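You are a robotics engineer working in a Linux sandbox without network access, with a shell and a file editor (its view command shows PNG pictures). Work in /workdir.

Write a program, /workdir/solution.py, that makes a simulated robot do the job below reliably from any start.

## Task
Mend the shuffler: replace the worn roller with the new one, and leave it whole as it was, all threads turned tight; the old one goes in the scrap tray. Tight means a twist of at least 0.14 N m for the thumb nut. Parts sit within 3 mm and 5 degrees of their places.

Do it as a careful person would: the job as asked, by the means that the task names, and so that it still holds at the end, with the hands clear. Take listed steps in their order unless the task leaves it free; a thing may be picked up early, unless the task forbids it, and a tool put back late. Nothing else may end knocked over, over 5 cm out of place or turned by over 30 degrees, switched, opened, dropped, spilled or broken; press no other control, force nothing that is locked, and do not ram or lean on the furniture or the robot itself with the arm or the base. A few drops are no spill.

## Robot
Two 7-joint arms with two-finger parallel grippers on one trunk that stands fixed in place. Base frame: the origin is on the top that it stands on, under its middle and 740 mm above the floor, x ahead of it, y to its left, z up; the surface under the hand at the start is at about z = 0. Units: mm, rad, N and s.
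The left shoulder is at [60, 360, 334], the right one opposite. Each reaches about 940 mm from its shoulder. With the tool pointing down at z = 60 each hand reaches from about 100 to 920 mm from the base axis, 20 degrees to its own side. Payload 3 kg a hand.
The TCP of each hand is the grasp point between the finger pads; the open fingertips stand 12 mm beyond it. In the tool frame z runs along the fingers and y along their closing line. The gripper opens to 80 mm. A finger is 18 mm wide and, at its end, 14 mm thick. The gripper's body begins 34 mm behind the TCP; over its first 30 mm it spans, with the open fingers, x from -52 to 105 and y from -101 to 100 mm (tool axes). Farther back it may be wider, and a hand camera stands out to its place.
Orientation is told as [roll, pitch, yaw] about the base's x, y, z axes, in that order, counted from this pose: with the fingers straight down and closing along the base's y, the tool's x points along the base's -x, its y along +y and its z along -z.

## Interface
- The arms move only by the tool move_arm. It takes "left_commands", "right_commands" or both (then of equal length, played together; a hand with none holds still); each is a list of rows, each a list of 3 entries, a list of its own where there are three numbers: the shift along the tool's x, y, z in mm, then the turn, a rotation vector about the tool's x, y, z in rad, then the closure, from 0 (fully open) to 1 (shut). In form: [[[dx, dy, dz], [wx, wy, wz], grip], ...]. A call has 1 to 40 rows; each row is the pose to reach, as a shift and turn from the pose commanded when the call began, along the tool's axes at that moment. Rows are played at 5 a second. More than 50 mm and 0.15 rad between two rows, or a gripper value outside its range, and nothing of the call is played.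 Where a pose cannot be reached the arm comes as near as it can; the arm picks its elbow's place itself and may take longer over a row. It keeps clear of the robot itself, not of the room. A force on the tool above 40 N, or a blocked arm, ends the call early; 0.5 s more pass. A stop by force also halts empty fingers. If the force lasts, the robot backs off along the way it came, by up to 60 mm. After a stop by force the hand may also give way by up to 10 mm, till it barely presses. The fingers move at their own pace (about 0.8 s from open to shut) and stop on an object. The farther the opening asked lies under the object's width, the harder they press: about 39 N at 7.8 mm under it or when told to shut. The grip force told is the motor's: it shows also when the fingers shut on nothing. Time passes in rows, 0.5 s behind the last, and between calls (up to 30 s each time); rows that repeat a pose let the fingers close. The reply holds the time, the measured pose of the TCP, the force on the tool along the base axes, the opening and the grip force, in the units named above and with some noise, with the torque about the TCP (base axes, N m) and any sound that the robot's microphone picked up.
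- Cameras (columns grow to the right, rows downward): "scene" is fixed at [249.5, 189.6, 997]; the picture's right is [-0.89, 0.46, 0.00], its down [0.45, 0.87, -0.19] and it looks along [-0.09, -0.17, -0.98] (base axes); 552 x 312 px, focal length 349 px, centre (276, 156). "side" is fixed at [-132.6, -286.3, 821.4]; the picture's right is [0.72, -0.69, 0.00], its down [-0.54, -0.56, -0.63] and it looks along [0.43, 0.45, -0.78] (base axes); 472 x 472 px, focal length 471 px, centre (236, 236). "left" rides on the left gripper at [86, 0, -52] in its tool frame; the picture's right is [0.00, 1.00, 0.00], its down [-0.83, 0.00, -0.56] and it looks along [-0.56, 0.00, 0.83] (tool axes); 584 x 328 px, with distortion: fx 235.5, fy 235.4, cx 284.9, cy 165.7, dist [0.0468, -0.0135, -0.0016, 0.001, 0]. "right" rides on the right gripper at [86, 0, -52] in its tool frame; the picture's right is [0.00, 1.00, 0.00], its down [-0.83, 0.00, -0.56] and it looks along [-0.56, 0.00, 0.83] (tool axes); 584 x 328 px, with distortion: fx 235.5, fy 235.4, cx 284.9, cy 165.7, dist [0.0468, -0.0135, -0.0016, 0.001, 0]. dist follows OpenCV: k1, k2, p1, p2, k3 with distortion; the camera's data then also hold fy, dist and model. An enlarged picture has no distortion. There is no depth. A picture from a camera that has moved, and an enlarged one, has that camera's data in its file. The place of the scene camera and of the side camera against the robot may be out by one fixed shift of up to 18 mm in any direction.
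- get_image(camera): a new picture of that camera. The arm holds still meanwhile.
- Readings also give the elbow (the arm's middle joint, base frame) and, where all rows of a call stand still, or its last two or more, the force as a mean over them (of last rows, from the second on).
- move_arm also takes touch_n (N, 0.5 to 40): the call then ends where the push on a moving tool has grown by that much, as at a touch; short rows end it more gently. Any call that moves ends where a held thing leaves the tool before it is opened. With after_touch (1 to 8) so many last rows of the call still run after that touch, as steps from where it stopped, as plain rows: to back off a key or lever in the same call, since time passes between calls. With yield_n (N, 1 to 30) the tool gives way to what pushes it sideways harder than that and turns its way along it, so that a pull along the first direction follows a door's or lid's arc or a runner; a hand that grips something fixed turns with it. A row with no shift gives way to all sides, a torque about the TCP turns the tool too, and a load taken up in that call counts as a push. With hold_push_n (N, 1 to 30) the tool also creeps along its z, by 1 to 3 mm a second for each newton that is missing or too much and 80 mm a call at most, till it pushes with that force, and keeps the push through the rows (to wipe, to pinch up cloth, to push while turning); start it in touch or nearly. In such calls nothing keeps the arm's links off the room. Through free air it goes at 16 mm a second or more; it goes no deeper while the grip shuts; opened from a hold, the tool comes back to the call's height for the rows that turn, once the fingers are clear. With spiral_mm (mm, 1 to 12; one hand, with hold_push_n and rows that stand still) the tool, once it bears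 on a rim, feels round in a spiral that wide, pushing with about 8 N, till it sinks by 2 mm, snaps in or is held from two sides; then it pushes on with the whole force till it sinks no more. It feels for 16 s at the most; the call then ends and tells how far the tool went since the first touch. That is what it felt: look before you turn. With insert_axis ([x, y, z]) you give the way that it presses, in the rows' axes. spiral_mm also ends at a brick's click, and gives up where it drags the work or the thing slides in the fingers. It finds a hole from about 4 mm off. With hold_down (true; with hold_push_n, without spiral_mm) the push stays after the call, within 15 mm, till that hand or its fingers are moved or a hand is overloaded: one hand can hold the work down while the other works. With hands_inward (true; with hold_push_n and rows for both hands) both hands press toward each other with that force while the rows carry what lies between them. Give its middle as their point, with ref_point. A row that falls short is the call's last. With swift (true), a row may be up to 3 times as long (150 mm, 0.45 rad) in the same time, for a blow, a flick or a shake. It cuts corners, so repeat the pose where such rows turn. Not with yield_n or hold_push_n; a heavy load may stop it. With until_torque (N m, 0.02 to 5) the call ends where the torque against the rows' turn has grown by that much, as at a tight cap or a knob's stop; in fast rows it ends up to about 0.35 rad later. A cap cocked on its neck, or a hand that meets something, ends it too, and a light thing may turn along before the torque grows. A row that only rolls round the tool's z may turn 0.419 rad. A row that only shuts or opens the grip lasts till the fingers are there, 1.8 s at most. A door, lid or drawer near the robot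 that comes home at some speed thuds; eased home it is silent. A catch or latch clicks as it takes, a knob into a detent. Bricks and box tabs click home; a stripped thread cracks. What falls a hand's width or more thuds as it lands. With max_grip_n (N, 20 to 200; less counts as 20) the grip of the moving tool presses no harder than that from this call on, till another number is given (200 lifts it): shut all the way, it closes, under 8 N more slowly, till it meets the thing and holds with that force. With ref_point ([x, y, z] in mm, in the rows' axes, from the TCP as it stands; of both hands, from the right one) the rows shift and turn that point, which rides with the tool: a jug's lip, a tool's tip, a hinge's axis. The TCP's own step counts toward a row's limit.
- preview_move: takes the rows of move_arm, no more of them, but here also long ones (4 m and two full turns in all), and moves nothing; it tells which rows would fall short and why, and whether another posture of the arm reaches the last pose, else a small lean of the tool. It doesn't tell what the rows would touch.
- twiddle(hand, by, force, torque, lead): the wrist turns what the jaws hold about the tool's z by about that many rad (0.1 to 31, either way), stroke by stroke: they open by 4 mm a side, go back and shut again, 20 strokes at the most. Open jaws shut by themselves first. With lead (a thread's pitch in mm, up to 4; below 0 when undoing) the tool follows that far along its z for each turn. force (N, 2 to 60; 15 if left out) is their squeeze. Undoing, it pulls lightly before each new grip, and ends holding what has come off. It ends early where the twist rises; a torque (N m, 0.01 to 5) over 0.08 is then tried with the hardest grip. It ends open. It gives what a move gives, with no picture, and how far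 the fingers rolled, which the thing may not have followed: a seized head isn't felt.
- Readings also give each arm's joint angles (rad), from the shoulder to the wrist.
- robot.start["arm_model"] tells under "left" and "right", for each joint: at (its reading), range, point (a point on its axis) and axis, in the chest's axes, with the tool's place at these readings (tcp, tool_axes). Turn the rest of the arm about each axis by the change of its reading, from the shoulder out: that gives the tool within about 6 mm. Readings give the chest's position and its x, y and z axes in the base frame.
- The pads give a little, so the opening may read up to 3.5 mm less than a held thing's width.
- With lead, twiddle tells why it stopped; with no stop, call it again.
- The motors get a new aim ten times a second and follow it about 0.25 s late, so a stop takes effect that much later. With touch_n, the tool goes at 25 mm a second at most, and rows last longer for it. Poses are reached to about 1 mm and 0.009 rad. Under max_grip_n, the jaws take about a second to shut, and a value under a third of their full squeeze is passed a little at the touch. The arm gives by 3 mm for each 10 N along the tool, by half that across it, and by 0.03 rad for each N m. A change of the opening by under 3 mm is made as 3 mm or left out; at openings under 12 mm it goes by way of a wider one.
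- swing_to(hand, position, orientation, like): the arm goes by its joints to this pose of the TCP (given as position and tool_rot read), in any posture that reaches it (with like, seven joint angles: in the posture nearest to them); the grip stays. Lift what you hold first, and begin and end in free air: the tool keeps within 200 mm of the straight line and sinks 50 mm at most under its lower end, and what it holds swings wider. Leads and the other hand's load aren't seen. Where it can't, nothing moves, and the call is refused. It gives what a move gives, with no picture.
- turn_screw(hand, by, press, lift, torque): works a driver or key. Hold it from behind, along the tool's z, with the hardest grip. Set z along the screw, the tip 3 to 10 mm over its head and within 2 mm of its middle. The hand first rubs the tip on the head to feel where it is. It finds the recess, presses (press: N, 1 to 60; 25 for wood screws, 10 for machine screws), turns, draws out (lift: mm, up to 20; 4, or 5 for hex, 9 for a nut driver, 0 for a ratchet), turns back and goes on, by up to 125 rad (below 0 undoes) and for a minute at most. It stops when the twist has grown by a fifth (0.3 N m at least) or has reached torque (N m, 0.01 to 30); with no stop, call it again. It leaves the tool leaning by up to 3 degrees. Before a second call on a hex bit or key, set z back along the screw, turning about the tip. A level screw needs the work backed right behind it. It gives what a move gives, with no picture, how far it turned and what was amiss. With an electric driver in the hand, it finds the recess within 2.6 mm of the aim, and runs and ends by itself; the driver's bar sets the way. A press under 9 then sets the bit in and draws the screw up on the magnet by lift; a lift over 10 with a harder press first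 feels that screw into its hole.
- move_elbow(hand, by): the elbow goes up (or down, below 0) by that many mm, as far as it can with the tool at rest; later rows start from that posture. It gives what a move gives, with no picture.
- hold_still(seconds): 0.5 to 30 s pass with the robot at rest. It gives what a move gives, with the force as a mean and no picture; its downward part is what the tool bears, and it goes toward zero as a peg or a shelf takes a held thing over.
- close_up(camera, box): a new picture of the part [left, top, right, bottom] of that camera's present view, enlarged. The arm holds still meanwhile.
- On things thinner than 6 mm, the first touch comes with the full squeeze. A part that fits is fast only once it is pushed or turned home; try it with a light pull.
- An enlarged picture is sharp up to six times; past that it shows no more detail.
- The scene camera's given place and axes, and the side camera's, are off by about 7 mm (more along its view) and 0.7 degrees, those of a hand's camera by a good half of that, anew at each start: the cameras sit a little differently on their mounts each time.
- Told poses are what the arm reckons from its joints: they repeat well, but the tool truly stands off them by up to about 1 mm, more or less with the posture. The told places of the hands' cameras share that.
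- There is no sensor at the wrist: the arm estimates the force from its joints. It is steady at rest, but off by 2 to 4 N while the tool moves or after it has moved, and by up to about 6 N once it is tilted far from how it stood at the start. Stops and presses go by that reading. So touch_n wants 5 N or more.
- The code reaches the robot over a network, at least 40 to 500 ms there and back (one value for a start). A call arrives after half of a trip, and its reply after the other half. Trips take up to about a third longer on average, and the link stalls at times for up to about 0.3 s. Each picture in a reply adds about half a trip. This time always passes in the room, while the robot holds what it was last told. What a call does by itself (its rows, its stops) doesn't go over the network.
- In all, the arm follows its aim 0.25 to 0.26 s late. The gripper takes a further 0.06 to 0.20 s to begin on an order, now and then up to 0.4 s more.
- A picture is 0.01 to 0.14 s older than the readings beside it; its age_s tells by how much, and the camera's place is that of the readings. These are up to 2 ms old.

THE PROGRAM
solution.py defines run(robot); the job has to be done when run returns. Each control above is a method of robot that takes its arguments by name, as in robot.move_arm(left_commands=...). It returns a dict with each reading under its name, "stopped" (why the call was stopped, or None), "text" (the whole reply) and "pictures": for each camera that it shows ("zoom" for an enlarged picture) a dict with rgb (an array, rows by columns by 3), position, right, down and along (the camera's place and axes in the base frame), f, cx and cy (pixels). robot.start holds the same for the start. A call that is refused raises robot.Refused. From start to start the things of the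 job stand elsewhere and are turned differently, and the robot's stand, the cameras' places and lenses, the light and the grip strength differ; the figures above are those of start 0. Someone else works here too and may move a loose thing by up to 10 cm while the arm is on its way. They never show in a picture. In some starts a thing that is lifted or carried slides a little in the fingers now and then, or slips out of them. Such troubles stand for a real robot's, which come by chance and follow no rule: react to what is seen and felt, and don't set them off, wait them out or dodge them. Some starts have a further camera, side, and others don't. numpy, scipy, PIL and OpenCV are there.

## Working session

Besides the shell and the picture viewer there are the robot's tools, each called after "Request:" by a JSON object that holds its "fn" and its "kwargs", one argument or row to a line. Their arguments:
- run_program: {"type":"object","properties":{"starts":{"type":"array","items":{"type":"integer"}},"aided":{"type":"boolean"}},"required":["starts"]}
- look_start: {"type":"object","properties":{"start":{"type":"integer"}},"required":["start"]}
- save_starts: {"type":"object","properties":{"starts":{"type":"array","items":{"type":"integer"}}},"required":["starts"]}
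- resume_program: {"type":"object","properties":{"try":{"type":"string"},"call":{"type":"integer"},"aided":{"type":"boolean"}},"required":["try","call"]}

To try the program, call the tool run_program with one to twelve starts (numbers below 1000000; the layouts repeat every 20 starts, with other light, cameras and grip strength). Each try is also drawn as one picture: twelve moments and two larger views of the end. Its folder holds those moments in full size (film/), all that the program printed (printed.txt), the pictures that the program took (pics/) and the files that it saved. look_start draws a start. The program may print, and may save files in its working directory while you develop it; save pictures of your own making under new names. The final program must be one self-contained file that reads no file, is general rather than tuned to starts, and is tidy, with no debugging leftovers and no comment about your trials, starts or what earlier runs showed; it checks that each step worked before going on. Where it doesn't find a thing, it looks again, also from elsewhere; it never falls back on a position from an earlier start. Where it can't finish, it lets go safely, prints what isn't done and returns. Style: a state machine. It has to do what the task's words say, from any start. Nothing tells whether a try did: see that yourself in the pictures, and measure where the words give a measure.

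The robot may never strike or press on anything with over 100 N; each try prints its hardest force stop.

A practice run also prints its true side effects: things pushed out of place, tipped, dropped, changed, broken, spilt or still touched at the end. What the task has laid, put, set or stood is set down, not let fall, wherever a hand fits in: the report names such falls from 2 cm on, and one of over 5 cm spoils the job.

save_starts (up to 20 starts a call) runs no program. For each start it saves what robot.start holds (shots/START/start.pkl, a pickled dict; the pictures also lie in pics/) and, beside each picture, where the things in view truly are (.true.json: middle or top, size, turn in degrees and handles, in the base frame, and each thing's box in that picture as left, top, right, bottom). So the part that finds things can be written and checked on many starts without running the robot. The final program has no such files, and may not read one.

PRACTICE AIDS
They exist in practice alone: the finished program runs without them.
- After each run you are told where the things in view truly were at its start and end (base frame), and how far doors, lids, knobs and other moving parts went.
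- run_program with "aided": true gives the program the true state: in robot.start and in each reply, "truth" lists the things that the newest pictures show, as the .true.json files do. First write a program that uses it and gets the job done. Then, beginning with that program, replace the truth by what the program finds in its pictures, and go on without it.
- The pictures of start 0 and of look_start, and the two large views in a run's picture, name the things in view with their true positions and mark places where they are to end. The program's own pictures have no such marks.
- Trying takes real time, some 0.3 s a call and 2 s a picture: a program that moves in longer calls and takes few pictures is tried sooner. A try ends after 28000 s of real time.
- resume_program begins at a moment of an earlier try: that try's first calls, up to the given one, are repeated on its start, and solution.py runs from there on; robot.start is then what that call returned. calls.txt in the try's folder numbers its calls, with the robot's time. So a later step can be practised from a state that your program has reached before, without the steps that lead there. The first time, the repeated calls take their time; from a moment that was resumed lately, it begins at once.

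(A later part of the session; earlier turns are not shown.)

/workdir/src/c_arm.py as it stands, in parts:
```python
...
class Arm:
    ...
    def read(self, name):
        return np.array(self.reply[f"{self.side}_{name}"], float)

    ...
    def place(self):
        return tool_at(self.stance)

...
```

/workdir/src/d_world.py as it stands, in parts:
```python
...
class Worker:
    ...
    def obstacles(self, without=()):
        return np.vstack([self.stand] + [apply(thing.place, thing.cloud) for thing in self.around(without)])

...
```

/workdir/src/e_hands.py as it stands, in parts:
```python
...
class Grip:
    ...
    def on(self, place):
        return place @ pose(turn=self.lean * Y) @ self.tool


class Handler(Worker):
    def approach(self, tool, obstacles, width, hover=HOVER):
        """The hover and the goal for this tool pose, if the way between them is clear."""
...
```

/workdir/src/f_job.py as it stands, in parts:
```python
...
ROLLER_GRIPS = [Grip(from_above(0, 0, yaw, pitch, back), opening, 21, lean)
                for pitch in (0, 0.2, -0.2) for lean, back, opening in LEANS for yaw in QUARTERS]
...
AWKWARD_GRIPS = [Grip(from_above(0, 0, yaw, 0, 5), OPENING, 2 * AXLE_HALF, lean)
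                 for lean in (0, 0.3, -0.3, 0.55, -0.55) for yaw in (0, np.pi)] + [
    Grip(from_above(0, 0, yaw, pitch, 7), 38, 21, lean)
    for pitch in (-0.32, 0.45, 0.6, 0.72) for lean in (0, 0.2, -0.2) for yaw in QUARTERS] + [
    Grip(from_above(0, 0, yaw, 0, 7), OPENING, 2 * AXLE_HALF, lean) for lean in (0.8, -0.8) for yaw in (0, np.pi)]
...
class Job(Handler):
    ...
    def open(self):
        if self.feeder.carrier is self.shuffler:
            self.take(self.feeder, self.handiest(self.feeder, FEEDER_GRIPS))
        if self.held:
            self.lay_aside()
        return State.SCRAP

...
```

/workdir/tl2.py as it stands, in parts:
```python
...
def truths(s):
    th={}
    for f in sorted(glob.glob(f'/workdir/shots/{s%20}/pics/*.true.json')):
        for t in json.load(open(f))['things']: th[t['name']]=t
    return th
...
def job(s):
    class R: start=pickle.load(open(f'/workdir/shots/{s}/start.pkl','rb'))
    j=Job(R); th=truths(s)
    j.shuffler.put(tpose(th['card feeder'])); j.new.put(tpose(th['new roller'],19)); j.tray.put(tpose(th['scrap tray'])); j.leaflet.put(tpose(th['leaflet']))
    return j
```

```bash
cd /workdir; cat src/e_hands.py src/f_job.py
```

```text
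# ---------------------------------------------------------------- taking, laying and seating parts

HOVER = 35.0
IN_HAND = np.array([4, 0.2, 4, 0.003, 0.2, 0.003])


class Grip:
    """A way to hold a part: the tool's pose in the part's frame, and the widths round the part and on it.
    A roller may be taken with a lean round its own axis, which is the same hold."""

    def __init__(self, tool, opening, width, lean=0.0):
        self.tool, self.opening, self.width, self.lean = tool, opening, width, lean

    def on(self, place):
        return place @ pose(turn=self.lean * Y) @ self.tool


class Handler(Worker):

    def approach(self, tool, obstacles, width, hover=HOVER):
        """The hover and the goal for this tool pose, if the way between them is clear."""
        goal = self.arm.stance_for(tool)
        if goal is not None:
            above = raised(goal, hover) if self.held else backed(goal, hover)
            if self.clear(between([above, goal], 12, 1), obstacles, 1, width):
                return [above, goal]
        return None

    def aim(self, tool):
        """The stance of a tool pose near the present one."""
        here = self.arm.stance
        goal = np.r_[tool[:3, 3], Rotation.from_matrix((tool @ TOOL_DOWN)[:3, :3]).as_euler("xyz")]
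        goal[5] = here[5] + wrap(goal[5] - here[5])
        return goal

    def feel(self, goal, force=5.0, step=3.0):
        """Go slowly toward the goal until something is in the way; a stop that doesn't repeat is passed."""
        for _ in range(4):
            before = self.arm.stance
            stopped = self.arm.move([goal], step=step, rest=0, touch_n=force)
            self.check_load()
            after = self.arm.stance
            if not stopped or length((after - before)[:3]) < 1 or length((after - goal)[:3]) < 5:
                break
        return length((after - goal)[:3])

    def reach_round(self, thing, grips):
        """Bring the open fingers round the thing with the first of the grips that can be had."""
        base = thing.carrier or thing
        pictures = self.measure(base)
        obstacles = self.obstacles([thing])
        self.arm.open_to(grips[0].opening)
        options = ((self.approach(grip.on(thing.place), obstacles, grip.opening), grip) for grip in grips)
        grip = self.visit(option for option in options if option[0])
        if abs(self.arm.width - grip.opening) > 3:
            self.arm.open_to(grip.opening)
        if not self.confirm(base, self.snap(self.focus(base)), pictures):
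            raise Retry(f"the {base.name} is not where it was")
        goal = self.aim(grip.on(thing.place))
        self.go([backed(goal, 20)], rest=0)
        if self.feel(goal, force=7.0, step=5.0) > 2.5:
            self.withdraw()
            raise Retry(f"the fingers met something at the {thing.name}")
        return grip

    def hold(self, thing, grip):
        """Note that the shut fingers hold the thing, which they have centred and squared."""
        error = twist_of(inverse(self.arm.place) @ grip.on(thing.place))
        for load in self.family(thing)[1:]:
            load.put(load.place)
        thing.carrier, thing.local = self.arm, pose(error[:3] * (1, 0, 1), error[3:] * Y) @ inverse(grip.tool)
        self.held_width = self.arm.width

    def take(self, thing, grips):
        grip = self.reach_round(thing, grips)
        self.arm.open_to(0)
        if abs(self.arm.width - grip.width) > 3:
            self.release(grip.opening)
            raise Retry(f"the fingers did not get the {thing.name}")
        self.hold(thing, grip)
        if self.feel(raised(self.arm.stance, 22), force=12.0, step=4.0) > 8:
            raise Retry(f"the {thing.name} sticks")
        self.go([raised(self.arm.stance, 20)])
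        return grip

    def withdraw(self):
        self.go([backed(self.arm.stance, HOVER + 10)])

    def release(self, opening):
        self.arm.open_to(min(opening, OPENING))
        self.withdraw()

    def check_hold(self, picture=None):
        """Measure how the held thing sits in the fingers."""
        thing = self.held
        picture = picture or self.snap(apply(thing.place, thing.cloud))
        tool = self.arm.place
        found, share, _ = fit([picture], placed(thing.solids, thing.local), tool, IN_HAND,
                              self.parts() + self.hand_parts(tool, [thing]), reaches=(5, 3, 2, 1, 1))
        if share > 0.45:
            thing.put(found @ thing.local, self.arm)
        return share > 0.45

    def free_spots(self, thing):
        """Points of the table with room for the thing and the hand, the handiest first."""
        obstacles = self.obstacles()
        room = length(thing.cloud[:, :2]).max() + 35 + 0.35 * obstacles[:, 2]
        spots = np.array([(x, y) for x in range(240, 620, 20) for y in range(-420, 140, 20)], float)
        spots = spots[length(spots - self.arm.shoulder[:2]) > 315]
        for spot in spots[np.argsort(length(spots - HUB))]:
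            if np.all(length(obstacles[:, :2] - spot) > room):
                yield spot

    def layings(self, spot, level, tilts):
        """Tool poses that lay the held thing over the spot with its lowest point on this level."""
        thing = self.held
        turns = sorted(np.arange(-6, 6) * np.pi / 6, key=abs)
        for tilt, turn in itertools.product(tilts, turns):
            place = upright(*spot, 0, yaw_of(thing.place) + turn) @ pose(turn=tilt * X)
            place[2, 3] = level - apply(place, thing.cloud)[:, 2].min()
            yield place @ inverse(thing.local)

    def lay(self, tools, check=lambda: True):
        """Set the held thing down with the first of the tool poses that can be had."""
        thing, obstacles, opening = self.held, self.obstacles(), self.held_width + 12
        options = ((self.approach(tool, obstacles, opening, 45), tool) for tool in tools)
        goal = self.aim(self.visit(option for option in options if option[0]))
        if not check():
            raise Retry(f"the place for the {thing.name} has changed")
        self.go([raised(goal, 12)], rest=0)
        if self.feel(raised(goal, -5)) > 11:
            self.go([raised(self.arm.stance, 30)])
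            raise Retry(f"something is in the way of the {thing.name}")
        place = thing.place
        thing.put(upright(*place[:2, 3], thing.level, yaw_of(place)))
        self.release(opening)

    def lay_aside(self, tilts=(0,)):
        spots = itertools.islice(self.free_spots(self.held), 0, None, 5)
        self.lay(tool for spot in spots for tool in self.layings(spot, 0.0, tilts))

    def seat(self, base, pictures, seats, entry, tolerance):
        """Lower the held thing into the first of its seats on the base that can be had. The thing enters
        the seat this far above it, and sits when it is within the tolerance of its height."""
        thing = self.held
        self.check_hold()
        obstacles = self.obstacles()
        options = ((self.approach(base.place @ seat @ inverse(thing.local), obstacles, self.held_width, entry + 25), seat)
                   for seat in seats)
        seat = self.visit(option for option in options if option[0])
        if not self.confirm(base, self.snap(), pictures):
            raise Retry(f"the {base.name} is not where it was")
        self.check_hold()
        goal = self.aim(base.place @ seat @ inverse(thing.local))
        for height in (entry + 14, entry + 4):
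            self.go([raised(goal, height)], rest=0)
        self.feel(raised(goal, -4), step=2.0)
        if self.arm.stance[2] - goal[2] > tolerance:
            down = self.arm.place[:3, :3].T @ -Z
            self.arm.play(self.arm.rows([self.arm.stance]), hold_push_n=8, spiral_mm=3, insert_axis=down.tolist())
            self.check_load()
        if self.arm.stance[2] - goal[2] > tolerance:
            self.go([raised(self.arm.stance, 25)])
            raise Retry(f"the {thing.name} does not go into its seat")
        return seat


# ---------------------------------------------------------------- the job

def from_above(x, z, yaw, pitch=0.0, back=0.0):
    """The tool over a point of a part, drawn back along its own axis."""
    return tool_at(np.array([x, 0, z, 0, pitch, yaw])) @ pose(-back * Z)


QUARTERS = (np.pi / 2, -np.pi / 2)
NUT_GRIPS = [Grip(from_above(0, NUT_HEIGHT, yaw), 38, 21) for yaw in np.arange(12) * np.pi / 6]
FEEDER_GRIPS = [Grip(from_above(WALL_X, WALL_TOP - 8, yaw), 36, 12) for yaw in QUARTERS]
LEANS = ((0, 5, 38), (0.2, 5, 38), (-0.2, 5, 38), (0.31, 7, 33), (-0.31, 7, 33))
ROLLER_GRIPS = [Grip(from_above(0, 0, yaw, pitch, back), opening, 21, lean)
                for pitch in (0, 0.2, -0.2) for lean, back, opening in LEANS for yaw in QUARTERS]
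# Holds for a roller that lies where the hand can't stand upright; it is laid down and taken anew.
AWKWARD_GRIPS = [Grip(from_above(0, 0, yaw, 0, 5), OPENING, 2 * AXLE_HALF, lean)
                 for lean in (0, 0.3, -0.3, 0.55, -0.55) for yaw in (0, np.pi)] + [
    Grip(from_above(0, 0, yaw, pitch, 7), 38, 21, lean)
    for pitch in (-0.32, 0.45, 0.6, 0.72) for lean in (0, 0.2, -0.2) for yaw in QUARTERS] + [
    Grip(from_above(0, 0, yaw, 0, 7), OPENING, 2 * AXLE_HALF, lean) for lean in (0.8, -0.8) for yaw in (0, np.pi)]

FEEDER_SEAT = pose(SEAT_Z * Z)
NUT_SEATS = [pose((0, side * STUD_Y, SEAT_Z + PLATE)) for side in SIDES]
THREAD_LENGTH, LEAD_IN, PITCH = 6.5, 5.0, 1.0
TIGHT = 0.22
PARKING = [(420, 560, 0.5), (250, 720, 1.1), (60, 770, 1.57), (-140, 710, 2.1)]
ATTEMPTS = 8


class State(enum.Enum):
    """The steps, each with what it has to get done."""
    PARK = "moving the left arm out of the way"
    SURVEY = "finding the things"
    CALIBRATE = "measuring the shuffler"
    UNSCREW = "taking off the thumb nuts"
    OPEN = "taking off the card feeder"
    SCRAP = "putting the worn roller in the scrap tray"
    FIT_ROLLER = "fitting the new roller"
    CLOSE = "putting the card feeder back"
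    SCREW = "screwing the thumb nuts tight"
    LEAVE = "taking the hand away"
    DONE = "nothing"


class Job(Handler):

    def __init__(self, robot):
        super().__init__(robot)
        studs = [solid for side in SIDES for solid in placed(STUD, pose((0, side * STUD_Y, STUD_TOP)))]
        self.shuffler = Thing("shuffler", SHUFFLER + studs, "green")
        self.feeder = Thing("card feeder", FEEDER, "red", 0.0, self.shuffler, FEEDER_SEAT)
        self.nuts = [Thing("thumb nut", SEATED_NUT, "brass", 0.0, self.shuffler, seat) for seat in NUT_SEATS]
        self.worn, self.sound = (Thing(name, WORN_ROLLER, None, ROLLER_RADIUS, self.shuffler, pose((x, 0, SLOT_Z)))
                                 for name, x in (("worn roller", SLOT_X), ("sound roller", -SLOT_X)))
        self.new = Thing("new roller", ROLLER, "orange", REST_Z)
        self.rest = Thing("roller rest", REST, None, 0.0, self.new, pose(-REST_Z * Z))
        self.tray = Thing("scrap tray", TRAY, "blue")
        self.leaflet = Thing("leaflet", LEAFLET, "cream")
        self.things = [self.shuffler, self.feeder, *self.nuts, self.worn, self.sound, self.new, self.rest,
                       self.tray, self.leaflet]
        self.slot = None
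        for nut in self.nuts:
            nut.spread = FLAT * (1, 1, 1, 1, 1, 1e-3)

    def run(self):
        state, failures = State.PARK, collections.Counter()
        while state is not State.DONE:
            try:
                state = getattr(self, state.name.lower())()
            except (Retry, self.robot.Refused) as trouble:
                print(f"While {state.value}: {trouble}.")
                failures[state] += 1
                if failures[state] >= ATTEMPTS:
                    return self.give_up(state)
        print("The shuffler is mended.")

    def give_up(self, state):
        states = list(State)
        print("Not done:", "; ".join(step.value for step in states[states.index(state):-2]) + ".")
        try:
            if self.held:
                self.lay_aside((0, 0.15, -0.15))
            self.leave()
        except (Retry, self.robot.Refused) as trouble:
            print(f"The hand could not be cleared: {trouble}.")

    def handiest(self, thing, grips):
        """The grips in the order of how little the wrist has to turn for them."""
        yaw = self.arm.bearing(thing.place[:3, 3]) + np.mean(YAW_RANGE)
        return sorted(grips, key=lambda grip: abs(wrap(yaw_of(grip.on(thing.place) @ TOOL_DOWN) - yaw)))

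    # ------------------------------------------------------------ the states

    def park(self):
        left = Arm(self.robot, "left")
        above = left.stance
        above[2] = 400
        stopped = left.move([above] + [np.array([x, y, 400, 0, 0, yaw]) for x, y, yaw in PARKING])
        if stopped:
            raise Retry(stopped)
        self.go([raised(self.arm.stance, 400 - self.arm.stance[2])])
        return State.SURVEY

    def survey(self):
        self.visit(([stance], None) for stance in LOOKOUTS)
        self.gains = self.gains * white_balance(self.snap())
        pictures = [self.snap(), *self.lookouts(LOOKOUTS[1:2])]
        found, score = search(pictures, LEAFLET, "cream", yaws=np.radians(np.arange(-150, -29, 15)))
        if score > 0.3:
            self.leaflet.put(fit(pictures, LEAFLET, found, 3 * FLAT, reaches=(30, 20, 12, 8))[0])
        pictures += self.lookouts(LOOKOUTS[2:3])
        for thing in (self.shuffler, self.tray, self.new):
            if not self.spot(thing, pictures):
                self.find(thing)
        return State.CALIBRATE

    def calibrate(self):
        """Measure the shuffler from all round, and with it how the camera sits on the hand."""
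        shuffler, pictures, taken = self.shuffler, [], []
        for _ in range(4):
            pictures.append(self.view(shuffler, taken))
            found, share, _ = self.fit_thing(shuffler, pictures[-1:], shuffler.place, spread=FLAT * (1, 1, 10, 1, 1, 1),
                                             reaches=(14, 9, 6, 4, 2, 1))
            if share < 0.45:
                self.find(shuffler)
                raise Retry("the shuffler is not where it was")
            shuffler.put(upright(*found[:2, 3], 0, yaw_of(found)))
        found, share, mount = self.fit_thing(shuffler, pictures, shuffler.place, mount=self.mount,
                                             reaches=(12, 8, 5, 3, 2, 1, 1))
        if share < 0.55:
            raise Retry("the views of the shuffler do not agree")
        self.mount = mount
        shuffler.put(found)
        return State.UNSCREW

    def unscrew(self):
        if not self.held:
            nut = next((nut for nut in self.nuts if nut.carrier is self.shuffler), None)
            if nut is None:
                return State.OPEN
            self.turn_off(nut)
        self.lay_aside()
        return State.UNSCREW

    def turn_off(self, nut):
        grip = self.reach_round(nut, self.handiest(nut, NUT_GRIPS))
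        for _ in range(12):
            self.arm.call("twiddle", hand="right", by=-31, force=20, lead=-PITCH)
            if self.arm.read("gripper_force") > 5:
                break
        else:
            self.withdraw()
            raise Retry("a thumb nut does not come off")
        self.arm.open_to(0)
        nut.shape(NUT)
        nut.carrier, nut.local, self.held_width = self.arm, inverse(grip.tool), self.arm.width
        self.go([raised(self.arm.stance, 30)])

    def open(self):
        if self.feeder.carrier is self.shuffler:
            self.take(self.feeder, self.handiest(self.feeder, FEEDER_GRIPS))
        if self.held:
            self.lay_aside()
        return State.SCRAP

    def tell_rollers(self):
        """Of the two rollers in the shuffler, the sound one is orange."""
        picture, tints = self.measure(self.shuffler, 1)[0], []
        for roller in (self.worn, self.sound):
            crest = apply(roller.place, [(0, y, ROLLER_RADIUS / 2) for y in range(-12, 13, 2)])
            tints.append(sample(picture.tint("orange"), picture.project(crest)[0][None]).mean())
        if abs(tints[0] - tints[1]) < 0.3:
            raise Retry("the rollers look alike")
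        if tints[0] > tints[1]:
            self.worn.local, self.sound.local = self.sound.local, self.worn.local
        self.sound.shape(ROLLER)
        self.slot = self.worn.local

    def scrap(self):
        if self.slot is None:
            self.tell_rollers()
        pictures = self.measure(self.tray)
        if not self.held:
            self.take(self.worn, self.handiest(self.worn, ROLLER_GRIPS[:2]))
        self.lay(self.layings(self.tray.place[:2, 3], TRAY_FLOOR, (0, 0.2, -0.2, 0.35, -0.35)),
                 lambda: self.confirm(self.tray, self.snap(), pictures))
        self.worn.put(shifted(self.worn.place, TRAY_FLOOR * Z), self.tray)
        return State.FIT_ROLLER

    def fit_roller(self):
        pictures = self.measure(self.shuffler)
        if not self.held:
            grip = self.take(self.new, ROLLER_GRIPS + AWKWARD_GRIPS)
            self.new.level = ROLLER_RADIUS
            if grip not in ROLLER_GRIPS:
                self.lay_aside((0, 0.15, -0.15))
                return State.FIT_ROLLER
        self.seat(self.shuffler, pictures, [self.slot, self.slot @ pose(turn=np.pi * Z)], 9.5, 2.5)
        self.new.carrier, self.new.local = self.shuffler, self.slot
        self.release(36)
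        return State.CLOSE

    def close(self):
        pictures = self.measure(self.shuffler)
        if not self.held:
            seat = self.shuffler.place @ FEEDER_SEAT
            obstacles = self.obstacles()
            self.take(self.feeder, [grip for grip in self.handiest(self.feeder, FEEDER_GRIPS)
                                    if self.approach(grip.on(seat), obstacles, grip.opening)])
        self.seat(self.shuffler, pictures, [FEEDER_SEAT], STUD_TOP - SEAT_Z, 2.5)
        self.feeder.carrier, self.feeder.local = self.shuffler, FEEDER_SEAT
        self.release(30)
        return State.SCREW

    def screw(self):
        nut = self.held or next((nut for nut in self.nuts if nut.carrier is None), None)
        if nut is None:
            return State.LEAVE
        seat = NUT_SEATS[self.nuts.index(nut)]
        pictures = self.measure(self.shuffler)
        if not self.held:
            self.take(nut, self.handiest(nut, NUT_GRIPS))
        self.seat(self.shuffler, pictures, [seat @ upright(0, 0, THREAD_LENGTH, turn) for turn in np.arange(12) * np.pi / 6],
                  LEAD_IN, 2.5)
        nut.shape(SEATED_NUT)
        nut.carrier, nut.local = self.shuffler, seat
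        for _ in range(12):
            if self.arm.call("twiddle", hand="right", by=31, force=20, lead=PITCH, torque=TIGHT):
                break
        self.arm.closure = 1 - self.arm.width / OPENING
        self.release(38)
        return State.SCREW

    def leave(self):
        self.go([raised(self.arm.stance, max(0.0, 220 - self.arm.stance[2]))])
        return State.DONE


def run(robot):
    Job(robot).run()
```

```bash
cd /workdir; cat dev.py; cat lg.sh ctx.sh tl2.py ims.py; ls runs | tail -40; ls shots
```

```text
# ================================================================ development only
import time as _time, pickle as _pickle, sys as _sys, traceback as _tb
np.set_printoptions(precision=2, suppress=True, linewidth=220)
_log = open('log.txt', 'w', buffering=1)
_state = dict(n=0, t=0, truth={})
def log(*a): print('%7.1f' % _state['t'], *a, file=_log)
def _show(T): return np.r_[T[:3, 3], np.degrees(Rotation.from_matrix(T[:3, :3]).as_euler('xyz'))].round(1)
class _Robot:
    def __init__(s, r): s._r = r; s.start = r.start; s.Refused = r.Refused; s.count = 0
    def __getattr__(s, name):
        f = getattr(s._r, name)
        def g(**kw):
            s.count += 1
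            o = f(**kw); _state['t'] = o.get('t', _state['t'])
            short = {k: (len(v) if k.endswith('commands') else v) for k, v in kw.items()}
            if name == 'preview_move':
                if 'fall short' in o['text']: log('   preview', o['text'][:170].replace('\n', ' '))
                return o
            if name == 'close_up':
                _state['raw'] = o['pictures']['zoom']
                if o.get('truth'):
                    now = ['%s %s %d/%s' % (t['name'], [int(v) for v in t.get('centre', t.get('top'))], t['yaw'], t.get('tilt')) for t in o['truth']]
                    fresh = [t for t in now if t not in _state['truth']]
                    for t in fresh: _state['truth'][t] = 1
                    if fresh: log('      truth', '; '.join(fresh))
                return o
            if name == 'twiddle' and not _state.get('tw'): _state['tw'] = log('keys', [k for k in o if not k.startswith(('left', 'right'))]) or 1
            extra = ' | '.join(o['text'].split('chest axes')[-1].split('\n')[1:])
            if name != 'hold_still' or extra:
                log('   #%d' % s.count, name, short, '->', o['right_position'], o['right_tool_rot'], 'F', o['right_ft_force'], 'w', o['right_grip_width'], o['right_gripper_force'], 'el', [int(v) for v in o['right_elbow']], ('>> ' + extra[:400]) if extra else '', ('STOP ' + o['stopped'][:60]) if o['stopped'] else '')
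            return o
        return g
def _overlay(pic, solids, T, others):
    sc = 1.5
    im = cv2.resize((np.clip(pic.rgb, 0, 1) ** .8 * 255).astype('u1')[..., ::-1], None, fx=sc, fy=sc, interpolation=cv2.INTER_CUBIC).copy()
    P, N, w = edge_marks(pic, solids, T, others, 1.0, 1.5)
    if len(P):
        m = (apply(inverse(pic.camera) @ T, P) * N).sum(1)
        for a, ww, mm in zip(pic.project(apply(T, P))[0], w, m):
            c = (255, 0, 255) if ww < .3 else (0, 255, 0) if abs(mm) < .3 else (0, 255, 255) if abs(mm) < .7 else (255, 128, 0)
            cv2.circle(im, tuple(int(x) for x in np.round(((a + .5) * sc - .5) * 8)), 8, c, -1, cv2.LINE_AA, 3)
    return im
_fit = fit
def fit(pictures, solids, guess, spread=FLAT, others=(), reaches=(6, 4, 2, 1, 1), mount=None):
    t0 = _time.process_time()
    T, share, m = _fit(pictures, solids, guess, spread, others, reaches, mount)
    _state['n'] += 1; n = _state['n']
    who = _sys._getframe(1).f_locals.get('thing'); who = who.name if who else '?'
    log(' fit%03d' % n, who, _sys._getframe(2).f_code.co_name, 'pics', len(pictures), 'share %.2f' % share, _show(T), 'd', (twist_of(inverse(guess) @ T) * [1, 1, 1, 57.3, 57.3, 57.3]).round(2), '' if m is None else 'mount %s' % (twist_of(m) * [1, 1, 1, 57.3, 57.3, 57.3]), '%.1fs' % (_time.process_time() - t0))
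    if len(pictures) == 1 or mount is not None:
        cv2.imwrite('fit%03d.jpg' % n, _overlay(pictures[-1], solids, T, others), [cv2.IMWRITE_JPEG_QUALITY, 85])
        if share < 0.55 or spread is IN_HAND:
            p = pictures[-1]
            _pickle.dump(dict(raw=p.raw, gains=p.gains, camera=p.camera, guess=guess, T=T, spread=spread, reaches=reaches,
                              solids=[(type(s).__name__, vars(s)) for s in solids],
                              others=[([(type(s).__name__, vars(s)) for s in so], U) for so, U in others]), open('fit%03d.pkl' % n, 'wb'))
    return T, share, m
_init = Picture.__init__
def _pinit(self, raw, gains, mount=np.eye(4)):
    _init(self, raw, gains, mount); self.raw, self.gains = raw, gains
Picture.__init__ = _pinit
_search = search
def search(pictures, solids, key, *a, **k):
    t0 = _time.process_time()
    T, score = _search(pictures, solids, key, *a, **k)
    log(' search', key, '%.2f' % score, None if T is None else _show(T), '%.1fs' % (_time.process_time() - t0))
    return T, score
def _wrap(name):
    f = getattr(Job, name)
    def g(self, *a, **k):
        log('==', name.upper(), *[x.name for x in a if isinstance(x, Thing)])
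        try:
            r = f(self, *a, **k)
        except Exception as e:
            log('!!', name, repr(e)); raise
        if isinstance(r, Grip): log('   grip', _show(r.tool @ TOOL_DOWN), r.opening, r.lean)
        return r
    setattr(Job, name, g)
for _n in [s.name.lower() for s in State if s is not State.DONE] + ['reach_round', 'lay', 'seat', 'find']: _wrap(_n)
_feel = Handler.feel
def _feel2(self, goal, *a, **k):
    log('   feel from err', (self.arm.stance - goal).round(3)); r = _feel(self, goal, *a, **k); log('   feel end err', (self.arm.stance - goal).round(3)); return r
Handler.feel = _feel2
def run(robot):
    try:
        Job(_Robot(robot)).run()
    except Exception:
        log(_tb.format_exc()); print(_tb.format_exc()[-600:])
#!/bin/bash
# usage: lg.sh run from to  (times)
awk -v a=${2:-0} -v b=${3:-99999} '$1+0>=a && $1+0<=b' /workdir/runs/$1/log.txt | sed -e "s/{'right_commands': //; s/move_arm/mv/; s/'//g; s/stopped in row \([0-9]*\) (right hand): the force on the tool changed by as much as was asked; the commanded pose now lies on the rows line, as far along as the tool got/TOUCH/; s/STOP stopped in row.*//; s/right hand would fall short: //; s/no clear posture reaches.*//; s/  */ /g" | awk '/preview/{n++; if(n<=2)print; next} {if(n>2)print "   ("n" previews)"; n=0; print}' | cut -c1-${4:-210}
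#!/bin/bash
# usage: ctx.sh run pattern before after [nth]
/workdir/lg.sh $1 0 99999 ${6:-190} | grep -v "feel from" | grep -m ${5:-1} -B$3 -A$4 -E "$2" | tail -$(($3+$4+1))
import pickle,time,glob,json
exec(open('/workdir/final.py').read())
np.set_printoptions(precision=2,suppress=True,linewidth=200)
def truths(s):
    th={}
    for f in sorted(glob.glob(f'/workdir/shots/{s%20}/pics/*.true.json')):
        for t in json.load(open(f))['things']: th[t['name']]=t
    return th
def tpose(t,z=0):
    c=t.get('centre',t.get('top')); return upright(c[0],c[1],z,np.radians(t['yaw']))
def job(s):
    class R: start=pickle.load(open(f'/workdir/shots/{s}/start.pkl','rb'))
    j=Job(R); th=truths(s)
    j.shuffler.put(tpose(th['card feeder'])); j.new.put(tpose(th['new roller'],19)); j.tray.put(tpose(th['scrap tray'])); j.leaflet.put(tpose(th['leaflet']))
    return j
import sys,cv2,numpy as np,glob
nc=int(sys.argv[1]); fs=[]; run=None
for a in sys.argv[2:]:
    if '_start' in a and '/' not in a: run=a
    elif a.isdigit(): fs.append((f'/workdir/runs/{run}/fit{int(a):03d}.jpg',run[-3:]+' '+a))
    else: fs.append((a,a[-18:]))
W=1500//nc; ims=[]
for f,l in fs:
    im=cv2.imread(f)
    if im is None: im=np.zeros((100,100,3),'u1')
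    s=min(W/im.shape[1],W*.75/im.shape[0]); im=cv2.resize(im,None,fx=s,fy=s,interpolation=cv2.INTER_AREA); cv2.putText(im,l,(4,16),0,.55,(255,255,255),1,cv2.LINE_AA); ims.append(im)
H=max(i.shape[0] for i in ims); M=np.zeros((H*-(-len(ims)//nc),W*nc,3),'u1')
for k,i in enumerate(ims): M[k//nc*H:k//nc*H+i.shape[0],k%nc*W:k%nc*W+i.shape[1]]=i
cv2.imwrite('/workdir/v/a.png',M)
006_start0
007_start0
008_start0
009_start0
010_start1
010_start10
010_start12
010_start14
010_start15
010_start16
010_start18
010_start3
010_start4
010_start7
010_start8
010_start9
011_start15
011_start16
011_start18
011_start3
011_start4
011_start7
012_start0
012_start12
012_start9
013_start0
013_start12
013_start9
014_start1
014_start10
014_start14
014_start16
014_start18
014_start2
014_start3
014_start4
014_start5
014_start6
014_start7
014_start8
0
1
10
11
12
13
14
15
16
17
18
19
2
3
4
5
6
7
8
9
```

View /workdir/start0/pics/000_side.png

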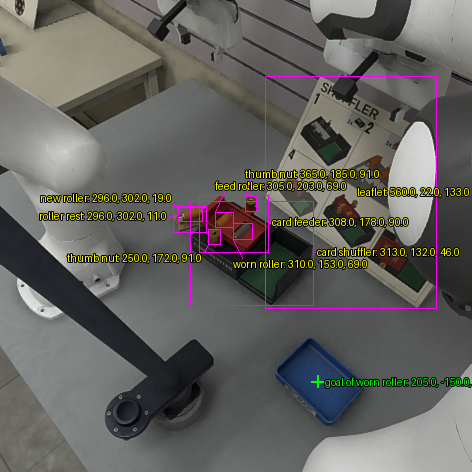

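```bash
cd /workdir; cat > t7.py <<'E'
exec(open('tl2.py').read())
for s in range(20):
    th=truths(s)
    f=lambda n:(lambda t:'%s(%d,%d,%d)'%(n[:6],*t.get('centre',t.get('top'))[:2],t['yaw']))(th[n])
    print(s,*[f(n) for n in('card feeder','new roller','scrap tray','leaflet')])
j=job(0); print(j.arm.shoulder); am=j.robot.start['arm_model']['right']
for k in am: print(k,np.array(am[k]))
E
python3 t7.py; for s in 1 6; do echo; ./ctx.sh 014_start$s '!!' 14 3 1 200; done
```

```text
0 card f(308,178,-84) new ro(296,302,-112) scrap (205,-150,-90) leafle(560,22,-90)
1 card f(175,147,-91) new ro(265,297,-82) scrap (205,-200,-90) leafle(493,184,-76)
2 card f(408,96,-114) new ro(391,243,-103) scrap (305,-200,-90) leafle(660,-31,-90)
3 card f(264,126,-141) new ro(216,288,-70) scrap (255,-200,-90) leafle(598,137,-92)
4 card f(313,183,-113) new ro(196,326,-65) scrap (305,-100,-90) leafle(598,173,-99)
5 card f(288,159,-116) new ro(361,333,-57) scrap (305,-150,-90) leafle(544,-20,-84)
6 card f(239,150,-94) new ro(253,306,-73) scrap (205,-200,-90) leafle(479,87,-94)
7 card f(275,147,-68) new ro(107,204,-78) scrap (255,-150,-90) leafle(516,84,-89)
8 card f(164,97,-80) new ro(354,311,-125) scrap (392,46,-45) leafle(616,146,-95)
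9 card f(412,44,-121) new ro(312,256,-83) scrap (305,-250,-90) leafle(638,34,-96)
10 card f(228,91,-72) new ro(358,271,-56) scrap (255,-200,-90) leafle(542,-23,-75)
11 card f(236,62,-26) new ro(273,275,-62) scrap (305,-200,-90) leafle(607,22,-92)
12 card f(176,163,-18) new ro(344,323,-85) scrap (305,-150,-90) leafle(558,179,-100)
13 card f(357,116,-139) new ro(241,268,-109) scrap (255,-200,-90) leafle(587,-69,-84)
14 card f(365,176,-109) new ro(375,320,-110) scrap (305,-150,-90) leafle(602,237,-101)
15 card f(314,119,-73) new ro(193,294,-92) scrap (305,-150,-90) leafle(586,136,-97)
16 card f(423,211,-117) new ro(171,269,-67) scrap (305,-100,-90) leafle(645,264,-91)
17 card f(279,127,-82) new ro(232,259,-125) scrap (205,-200,-90) leafle(545,-39,-93)
18 card f(330,207,-118) new ro(194,418,-118) scrap (305,-50,-90) leafle(585,95,-105)
19 card f(370,76,-118) new ro(324,254,-67) scrap (255,-200,-90) leafle(576,68,-90)
[  60.  -360.1  334. ]
at [ 0.65  0.07  0.1   1.89 -0.01  1.18  0.75]
range [[-2.86  2.86]
 [-1.73  1.73]
 [-2.86  2.86]
 [ 0.1   3.04]
 [-2.86  2.86]
 [-0.58  3.12]
 [-3.65  2.08]]
point [[  60.  -360.     0. ]
 [  60.  -360.     0. ]
 [  77.1 -347.1  315.3]
 [ 137.4 -291.   309.7]
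 [ 420.1  -27.4  240. ]
 [ 420.1  -27.4  240. ]
 [ 484.3   32.7  133. ]]
axis [[ 0.    0.    1.  ]
 [-0.6   0.8   0.  ]
 [ 0.05  0.04  1.  ]
 [-0.68  0.73  0.01]
 [ 0.68  0.63 -0.38]
 [-0.68  0.73  0.  ]
 [ 0.    0.   -1.  ]]
slides [False False False False False False False]
tcp [484.3  32.8  33. ]
tool_axes [[-1.  0.  0.]
 [ 0.  1.  0.]
 [ 0.  0. -1.]]

 589.0 #146 mv 4} -> [172.3, 122.1, 108.7] [-0.002, 0.0, 3.123] F [-0.2, -1.8, 0.5] w 38.1 0.0 el [131, -214, 617] 
 590.2 fit043 shuffler confirm pics 1 share 0.78 [172.9 146.5 0.1 -0. 0. -90.9] d [ 0.19 -0.01 0.06 -0.04 0.05 0.04] 0.0s
 590.2 fit044 shuffler confirm pics 1 share 0.78 [172.9 146.5 0.1 -0. 0. -90.9] d [ 0.19 -0.01 0.06 -0.04 0.04 0.04] 0.1s
 590.2 fit045 shuffler confirm pics 1 share 0.78 [172.9 146.5 0.1 -0. 0. -90.9] d [ 0.2 -0. 0.07 -0.04 0.04 0.04] 0.1s
 590.2 fit046 shuffler confirm pics 3 share 0.80 [173. 146.6 0.2 -0. 0.1 -91. ] d [-0.09 0.09 0.21 0.01 0.03 -0.05] 0.1s
 591.8 #149 mv 1} -> [172.7, 122.1, 93.5] [-0.002, 0.0, 3.121] F [0.5, -0.9, 1.5] w 38.1 0.0 el [138, -204, 611] 
 593.3 #150 mv 4, touch_n: 7.0} -> [172.4, 122.9, 73.6] [-0.002, -0.005, 3.128] F [0.1, -0.4, 2.3] w 38.1 0.2 el [146, -192, 600] 
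 593.3 feel end err [-0.19 0.81 -0.21 -0. -0.01 0. ]
 593.3 grip [ -0. 0. 5. 0. -0. -90.] 38 0
 594.8 #151 mv 2} -> [172.3, 121.8, 73.5] [-0.002, -0.005, 3.129] F [-1.3, -3.0, 1.4] w 20.4 37.9 el [146, -192, 601] 
 596.7 #152 mv 6, touch_n: 12.0} -> [172.6, 122.7, 96.0] [-0.002, -0.005, 3.128] F [-1.1, -0.9, 1.3] w 20.4 37.4 el [138, -207, 612] 
 596.7 feel end err [ 0.3 0.9 0.5 0. 0. -0. ]
 598.0 #153 mv 2} -> [172.3, 121.7, 115.8] [-0.002, -0.005, 3.128] F [-0.3, 0.9, -0.5] w 20.4 38.2 el [130, -220, 621] 
 598.0 == LAY
 598.0 !! lay Retry(there is no clear way there)
 598.0 !! scrap Retry(there is no clear way there)
 598.0 == SCRAP
 600.9 #155 mv 10} -> [253.6, -179.0, 118.6] [0.002, -0.302, -2.765] F [-1.1, -0.2, -0.4] w 20.4 37.8 el [54, -337, 660] 

 582.1 #149 mv 16} -> [237.0, 124.5, 108.7] [0.0, 0.0, 3.079] F [-0.1, -1.5, -2.9] w 38.0 0.1 el [163, -217, 609] 
 583.1 fit039 shuffler confirm pics 1 share 0.77 [238. 149.1 0.1 0.1 -0. -93.7] d [ 0.11 0.14 0.14 0.05 -0.02 -0.01] 0.1s
 583.1 fit040 shuffler confirm pics 1 share 0.77 [238. 149.1 0.1 0.1 -0. -93.7] d [ 0.11 0.14 0.13 0.05 -0.02 -0.02] 0.1s
 583.1 fit041 shuffler confirm pics 1 share 0.76 [238. 149.1 0.1 0.1 -0. -93.7] d [ 0.12 0.15 0.14 0.06 -0.03 -0.01] 0.1s
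 583.1 fit042 shuffler confirm pics 3 share 0.87 [237.8 149.3 -0.1 -0. -0. -93.7] d [-0.14 -0.14 -0.09 -0.05 0.01 0. ] 0.1s
 584.5 #152 mv 1} -> [235.8, 125.5, 93.1] [0.0, 0.0, 3.079] F [-0.4, -1.1, -0.7] w 38.0 0.1 el [167, -206, 602] 
 585.9 #153 mv 4, touch_n: 7.0} -> [236.1, 124.1, 73.2] [0.0, 0.0, 3.079] F [-1.2, -2.9, -1.9] w 38.0 0.0 el [175, -197, 592] 
 585.9 feel end err [-0.15 -0.71 -0.31 0. 0. 0. ]
 585.9 grip [ -0. 0. 5. 0. -0. -90.] 38 0
 587.0 #154 mv 2} -> [236.1, 124.4, 73.2] [0.0, 0.002, 3.07] F [-1.5, -1.4, -1.7] w 20.5 47.0 el [175, -196, 592] 
 588.8 #155 mv 6, touch_n: 12.0} -> [236.3, 124.3, 95.6] [0.0, 0.0, 3.07] F [-0.2, -0.8, -3.2] w 20.5 47.4 el [166, -209, 602] 
 588.8 feel end err [ 0.2 -0.1 0.4 0. -0. 0. ]
 589.8 #156 mv 2} -> [236.2, 123.9, 115.7] [0.0, 0.0, 3.07] F [-1.2, -1.6, -3.5] w 20.5 46.7 el [157, -219, 612] 
 589.8 == LAY
 589.8 !! lay Retry(there is no clear way there)
 589.8 !! scrap Retry(there is no clear way there)
 589.8 == SCRAP
 592.2 #158 mv 9} -> [212.9, -111.1, 133.4] [0.004, -0.3, 3.074] F [0.7, -1.9, -2.2] w 20.5 47.3 el [30, -336, 658] 
```

```bash
cd /workdir; for s in 4 16 10; do echo "=== $s"; ./lg.sh 014_start$s 0 99999 200 | grep -E "==|!!|truth|search|grip |preview" | grep -B12 -A3 -m1 '!!.*no clear' | cut -c1-220; done
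```

```text
=== 4
 617.3 == FIT_ROLLER
 622.5 truth worn roller [304, -101, 15] -112/11
 628.7 == REACH_ROUND new roller
 628.7 preview row 2, 3 (row 2: the arm would meet the other arm; short by 100.0 mm and 0.192 rad; 
 628.7 preview row 3 (row 3: the arm would meet the other arm; short by 142.0 mm and 0.0 rad; 
   (13 previews)
 643.1 preview row 5, 6 (row 5: the arm would meet the other arm; short by 4.0 mm and 0.349 rad; 
 643.1 preview row 6 (row 6: the arm would meet the other arm; short by 203.0 mm and 0.0 rad; 
   (10 previews)
 657.8 preview row 4, 5 (row 4: the arm would meet the other arm; short by 104.0 mm and 0.0 rad; 
 657.8 preview row 4, 5, 6 (row 4: the arm would meet the other arm; short by 90.0 mm and 0.0 rad; 
   (7 previews)
 657.8 !! reach_round Retry(there is no clear way there)
 657.8 !! fit_roller Retry(there is no clear way there)
 657.8 == FIT_ROLLER
 657.8 preview row 1, 2 (row 1: the arm would meet the other arm; short by 40.0 mm and 0.0 rad; another posture of the arm reaches the last pose)
=== 16
   (4 previews)
 623.2 grip [ 0. -0. 5. 0. -0. 180.] 80.0 0.3
 627.8 == LAY
 637.5 == FIT_ROLLER
 641.8 truth new roller [499, 1, 11] -7/11
 646.8 == REACH_ROUND new roller
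 661.8 truth new roller [506, 91, 11] -6/4
 661.8 !! reach_round Retry(the new roller is not where it was)
 661.8 !! fit_roller Retry(the new roller is not where it was)
 661.8 == FIT_ROLLER
 672.5 == REACH_ROUND new roller
 677.8 search orange 0.97 [507.2 88.8 11. 0. 0. 176.2] 0.1s
 687.8 !! reach_round Retry(there is no clear way there)
 687.8 !! fit_roller Retry(there is no clear way there)
 687.8 == FIT_ROLLER
 696.7 == REACH_ROUND new roller
=== 10
 625.8 == SEAT shuffler
 626.9 truth new roller [357, 270, 61] -56/11
 635.4 truth new roller [233, 65, 104] 111/12
 656.4 == CLOSE
 661.1 truth card shuffler [239, 43, 46] -70/0; feed roller [214, 110, 69] -70/11; new roller [231, 63, 69] 110/11
 665.5 == REACH_ROUND card feeder
 681.0 truth card feeder [341, -337, 15] -67/0
 681.0 !! reach_round Retry(the card feeder is not where it was)
 681.0 !! close Retry(the card feeder is not where it was)
 681.0 == CLOSE
 690.9 == REACH_ROUND card feeder
 697.5 search red 0.81 [ 341.3 -336.6 0. 0. 0. -68.2] 0.2s
 708.6 !! reach_round Retry(there is no clear way there)
 708.6 !! close Retry(there is no clear way there)
 708.6 == CLOSE
 717.7 == REACH_ROUND card feeder
```

```bash
cd /workdir; for r in 013_start12 014_start5 014_start8; do echo "=== $r"; ./ctx.sh $r 'left the tool|slipped' 4 3 1 330; done; ls runs/014_start5 | grep -v fit
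```

```text
=== 013_start12
 1065.4 #371 mv 6, touch_n: 12.0} -> [359.2, -21.7, 44.9] [0.001, 0.0, 1.316] F [0.9, -0.4, 1.3] w 20.2 48.3 el [86, -147, 580] 
 1065.4 feel end err [ 0.2 -0.6 0.2 0. 0. 0. ]
 1066.6 #372 mv 2} -> [359.5, -21.4, 64.5] [0.001, 0.0, 1.316] F [-0.3, 0.6, 0.0] w 20.2 48.3 el [80, -161, 592] 
 1066.6 == SEAT shuffler
 1068.7 #374 mv 12} -> [354.0, -15.8, 191.9] [0.0, 0.0, 1.316] F [0.7, -1.0, -0.7] w 0.0 37.1 el [147, -348, 648] >> heard: thud | stopped in row 4 (right hand): the held thing left the tool; the commanded pose is now the measured one 
 1068.7 !! seat Retry(the thumb nut slipped out of the fingers)
 1068.7 !! screw Retry(the thumb nut slipped out of the fingers)
 1068.7 == SCREW
=== 014_start5
 141.8 #50 twiddle {hand: right, by: -31, force: 20, lead: -1.0} -> [236.2, 184.7, 105.0] [-0.002, 0.0, -1.157] F [-1.2, -0.8, 0.5] w 34.9 0.1 el [284, -226, 528] >> fingers rolled: -15.533 | strokes: 6 
 213.5 #51 twiddle {hand: right, by: -31, force: 20, lead: -1.0} -> [236.0, 185.0, 108.7] [0.002, -0.003, -0.976] F [-1.6, -0.3, 0.0] w 34.9 0.1 el [291, -230, 525] >> fingers rolled: -15.882 | strokes: 6 
 266.1 #52 twiddle {hand: right, by: -31, force: 20, lead: -1.0} -> [235.9, 185.0, 114.2] [0.002, 0.005, -1.152] F [-0.5, -0.3, 1.5] w 22.1 19.2 el [285, -230, 531] >> fingers rolled: -9.268 | strokes: 6 | stopped: it has come off its thread and is still held STOP it has come off its thread and is still held
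 267.3 #53 mv 2} -> [235.9, 185.0, 114.0] [0.002, 0.005, -1.152] F [-0.5, -0.3, 1.6] w 22.0 33.5 el [285, -230, 531] 
 268.6 #54 mv 2} -> [236.3, 185.3, 144.4] [0.002, 0.007, -1.152] F [-1.3, -0.1, 0.3] w 6.8 0.1 el [278, -242, 546] >> stopped in row 2 (right hand): the held thing left the tool; the commanded pose is now the measured one 
 268.6 !! unscrew Retry(the thumb nut slipped out of the fingers)
 268.6 == UNSCREW
 268.6 == REACH_ROUND thumb nut
=== 014_start8
 828.2 #299 mv 5, touch_n: 7.0} -> [339.9, -61.7, 21.8] [0.0, 0.003, 1.942] F [-1.8, 0.0, 1.3] w 38.0 0.1 el [176, -208, 598] 
 828.2 feel end err [ 0.27 -0.64 -1.23 0. 0. 0. ]
 828.2 grip [ 0. 0. 23.8 0. -0. -60. ] 38 0.0
 829.7 #300 mv 2} -> [339.8, -61.7, 21.9] [0.0, 0.003, 1.942] F [-1.9, 0.2, 1.3] w 20.8 42.2 el [176, -208, 598] 
 831.6 #301 mv 6, touch_n: 12.0} -> [339.7, -61.5, 44.5] [0.0, 0.003, 1.942] F [-1.2, -0.6, 1.5] w 0.0 32.3 el [161, -223, 613] >> stopped in row 6 (right hand): the held thing left the tool; the commanded pose is now the measured one 
 831.6 !! screw Retry(the thumb nut slipped out of the fingers)
 831.6 == SCREW
 834.8 #303 mv 11} -> [165.3, 77.8, 208.7] [-0.003, -0.299, 1.943] F [-1.3, -1.6, 0.8] w 0.0 32.2 el [68, -328, 659] 
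calls.txt
film
film.png
log.txt
pics
printed.txt
solution.py
```

```bash
cd /workdir; cat > t8.py <<'E'
exec(open('tl2.py').read())
for s in (4,7,15,16,18):
    j=job(s)
    for t in [j.feeder,*j.nuts]: t.local=None
    ob=j.obstacles([j.new]); print('start',s,j.new.place[:3,3])
    for k,g in enumerate(ROLLER_GRIPS+AWKWARD_GRIPS):
        a=j.approach(g.on(j.new.place),ob,g.opening)
        if a: print('  ',k,g.opening,g.lean,a[1])
E
python3 t8.py; grep -n "preview" runs/014_start4/log.txt | awk '$2+0>=657 && $2+0<658' | cut -c1-200
```

```text
start 4 [196. 326.  19.]
   25 38 -0.2 [196.49 327.3   23.8    0.2   -0.2    3.54]
   45 38 -0.2 [197.44 328.13  25.51   0.21  -0.31   3.51]
start 7 [107. 204.  19.]
   2 38 0.2 [107.21 203.03  23.9    0.2   -0.     0.21]
   3 38 0.2 [107.21 203.03  23.9   -0.2   -0.     3.35]
   6 33 0.31 [107.44 201.91  25.67   0.31   0.     0.21]
   12 38 0.2 [108.17 203.25  23.8    0.2    0.2    0.25]
   13 38 0.2 [106.23 202.84  23.8   -0.2    0.2    3.31]
   22 38 0.2 [106.23 202.84  23.8    0.2   -0.2    0.17]
   31 80.0 0 [107.   204.    24.    -0.    -0.     1.78]
   42 38 0.2 [105.12 202.25  25.51   0.21  -0.31   0.14]
   49 38 0.2 [104.28 202.14  25.18  -0.22   0.44   3.26]
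   55 38 0.2 [103.37 202.06  24.66  -0.24   0.59   3.22]
start 15 [193. 294.  19.]
   1 38 0 [193.   294.    24.     0.    -0.     3.11]
   3 38 0.2 [192.97 293.01  23.9   -0.2   -0.     3.11]
   5 38 -0.2 [193.03 294.99  23.9    0.2   -0.     3.11]
   6 33 0.31 [192.93 291.87  25.67   0.31  -0.    -0.03]
   7 33 0.31 [192.93 291.87  25.67  -0.31   0.     3.11]
   9 33 -0.31 [193.07 296.13  25.67   0.31  -0.     3.11]
   12 38 0.2 [193.96 292.99  23.8    0.2    0.2    0.01]
   13 38 0.2 [191.97 293.06  23.8   -0.2    0.2    3.07]
   21 38 0 [193.99 293.97  23.9    0.    -0.2    3.11]
   23 38 0.2 [193.96 292.99  23.8   -0.2   -0.2    3.15]
   25 38 -0.2 [194.03 294.94  23.8    0.2   -0.2    3.07]
   36 80.0 0.55 [192.91 291.39  23.26   0.     0.55   4.68]
   41 38 0 [195.2  293.92  25.64   0.    -0.32   3.11]
   43 38 0.2 [195.15 292.6   25.51  -0.21  -0.31   3.17]
   45 38 -0.2 [195.25 295.24  25.51   0.21  -0.31   3.04]
   46 38 0 [196.04 293.89  25.3    0.     0.45  -0.03]
   48 38 0.2 [196.   292.64  25.18   0.22   0.44   0.06]
   52 38 0 [196.95 293.86  24.78  -0.     0.6   -0.03]
   54 38 0.2 [196.91 292.71  24.66   0.24   0.59   0.1 ]
   56 38 -0.2 [196.99 295.01  24.66  -0.24   0.59  -0.17]
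   58 38 0 [197.61 293.84  24.26  -0.     0.72  -0.03]
   64 80.0 0.8 [192.82 288.98  23.88   0.     0.8    4.68]
start 16 [171. 269.  19.]
   31 80.0 0 [171.   269.    24.     0.    -0.     1.97]
   33 80.0 0.3 [171.58 267.64  23.78  -0.    -0.3    1.97]
   43 38 0.2 [173.54 268.65  25.51  -0.21  -0.31   3.61]
   46 38 0 [173.8  270.19  25.3    0.     0.45   0.4 ]
   48 38 0.2 [174.29 269.04  25.18   0.22   0.44   0.5 ]
   50 38 -0.2 [173.31 271.34  25.18  -0.22   0.44   0.31]
   52 38 0 [174.64 270.54  24.78  -0.     0.6    0.4 ]
   54 38 0.2 [175.09 269.49  24.66   0.24   0.59   0.54]
   56 38 -0.2 [174.19 271.6   24.66  -0.24   0.59   0.27]
   58 38 0 [175.25 270.8   24.26  -0.     0.72   0.4 ]
start 18 [194. 418.  19.]
   10 38 0 [194.88 417.53  23.9    0.     0.2   -0.49]
   12 38 0.2 [194.42 416.67  23.8    0.2    0.2   -0.45]
   21 38 0 [194.88 417.53  23.9    0.    -0.2    2.65]
   23 38 0.2 [194.42 416.67  23.8   -0.2   -0.2    2.69]
   41 38 0 [195.94 416.97  25.64  -0.    -0.32   2.65]
   43 38 0.2 [195.32 415.8   25.51  -0.21  -0.31   2.72]
   46 38 0 [196.69 416.57  25.3    0.     0.45  -0.49]
   48 38 0.2 [196.1  415.46  25.18   0.22   0.44  -0.39]
   52 38 0 [197.49 416.14  24.78   0.     0.6   -0.49]
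   54 38 0.2 [196.95 415.13  24.66   0.24   0.59  -0.35]
   58 38 0 [198.08 415.83  24.26  -0.     0.72  -0.49]
225:  657.8    preview right hand would fall short: row 4, 5 (row 4: the arm would meet the other arm; short by 104.0 mm and 0.0 rad; no clear posture reaches the last pose from here; it does w
226:  657.8    preview right hand would fall short: row 4, 5, 6 (row 4: the arm would meet the other arm; short by 90.0 mm and 0.0 rad; no clear posture reaches the last pose from here; it does
227:  657.8    preview right hand would fall short: row 5, 6, 7 (row 5: the arm would meet the other arm; short by 125.0 mm and 0.0 rad; no clear posture reaches the last pose from here; it doe
228:  657.8    preview right hand would fall short: row 2, 3, 4, 5, 6 (row 2: the arm would meet the robot's body; short by 14.0 mm and 0.192 rad; no clear posture reaches the last pose from he
229:  657.8    preview right hand would fall short: row 5, 6 (row 5: the arm would meet the other arm; short by 104.0 mm and 0.0 rad; no clear posture reaches the last pose from here; it does w
230:  657.8    preview right hand would fall short: row 6, 7 (row 6: the arm would meet the other arm; short by 109.0 mm and 0.0 rad; no clear posture reaches the last pose from here; it does w
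231:  657.8    preview right hand would fall short: row 6, 7, 8 (row 6: the arm would meet the other arm; short by 64.0 mm and 0.0 rad; no clear posture reaches the last pose from here; it does
235:  657.8    preview right hand would fall short: row 1, 2 (row 1: the arm would meet the other arm; short by 40.0 mm and 0.0 rad; another posture of the arm reaches the last pose)
```

```bash
cd /workdir; ls runs/014_start4/film; python3 ims.py 2 shots/4/pics/000_scene.png shots/7/pics/000_scene.png shots/4/pics/000_side.png shots/7/pics/000_side.png; ls shots/4/pics shots/7/pics
```

```text
00_0s.png
01_18s.png
02_36s.png
03_62s.png
04_79s.png
05_261s.png
06_373s.png
07_515s.png
08_604s.png
09_751s.png
10_878s.png
11_1011s.png
shots/4/pics:
000_left.json
000_left.png
000_left.true.json
000_right.json
000_right.png
000_right.true.json
000_scene.json
000_scene.png
000_scene.true.json
000_side.json
000_side.png
000_side.true.json

shots/7/pics:
000_left.json
000_left.png
000_left.true.json
000_right.json
000_right.png
000_right.true.json
000_scene.json
000_scene.png
000_scene.true.json
000_side.json
000_side.png
000_side.true.json
```

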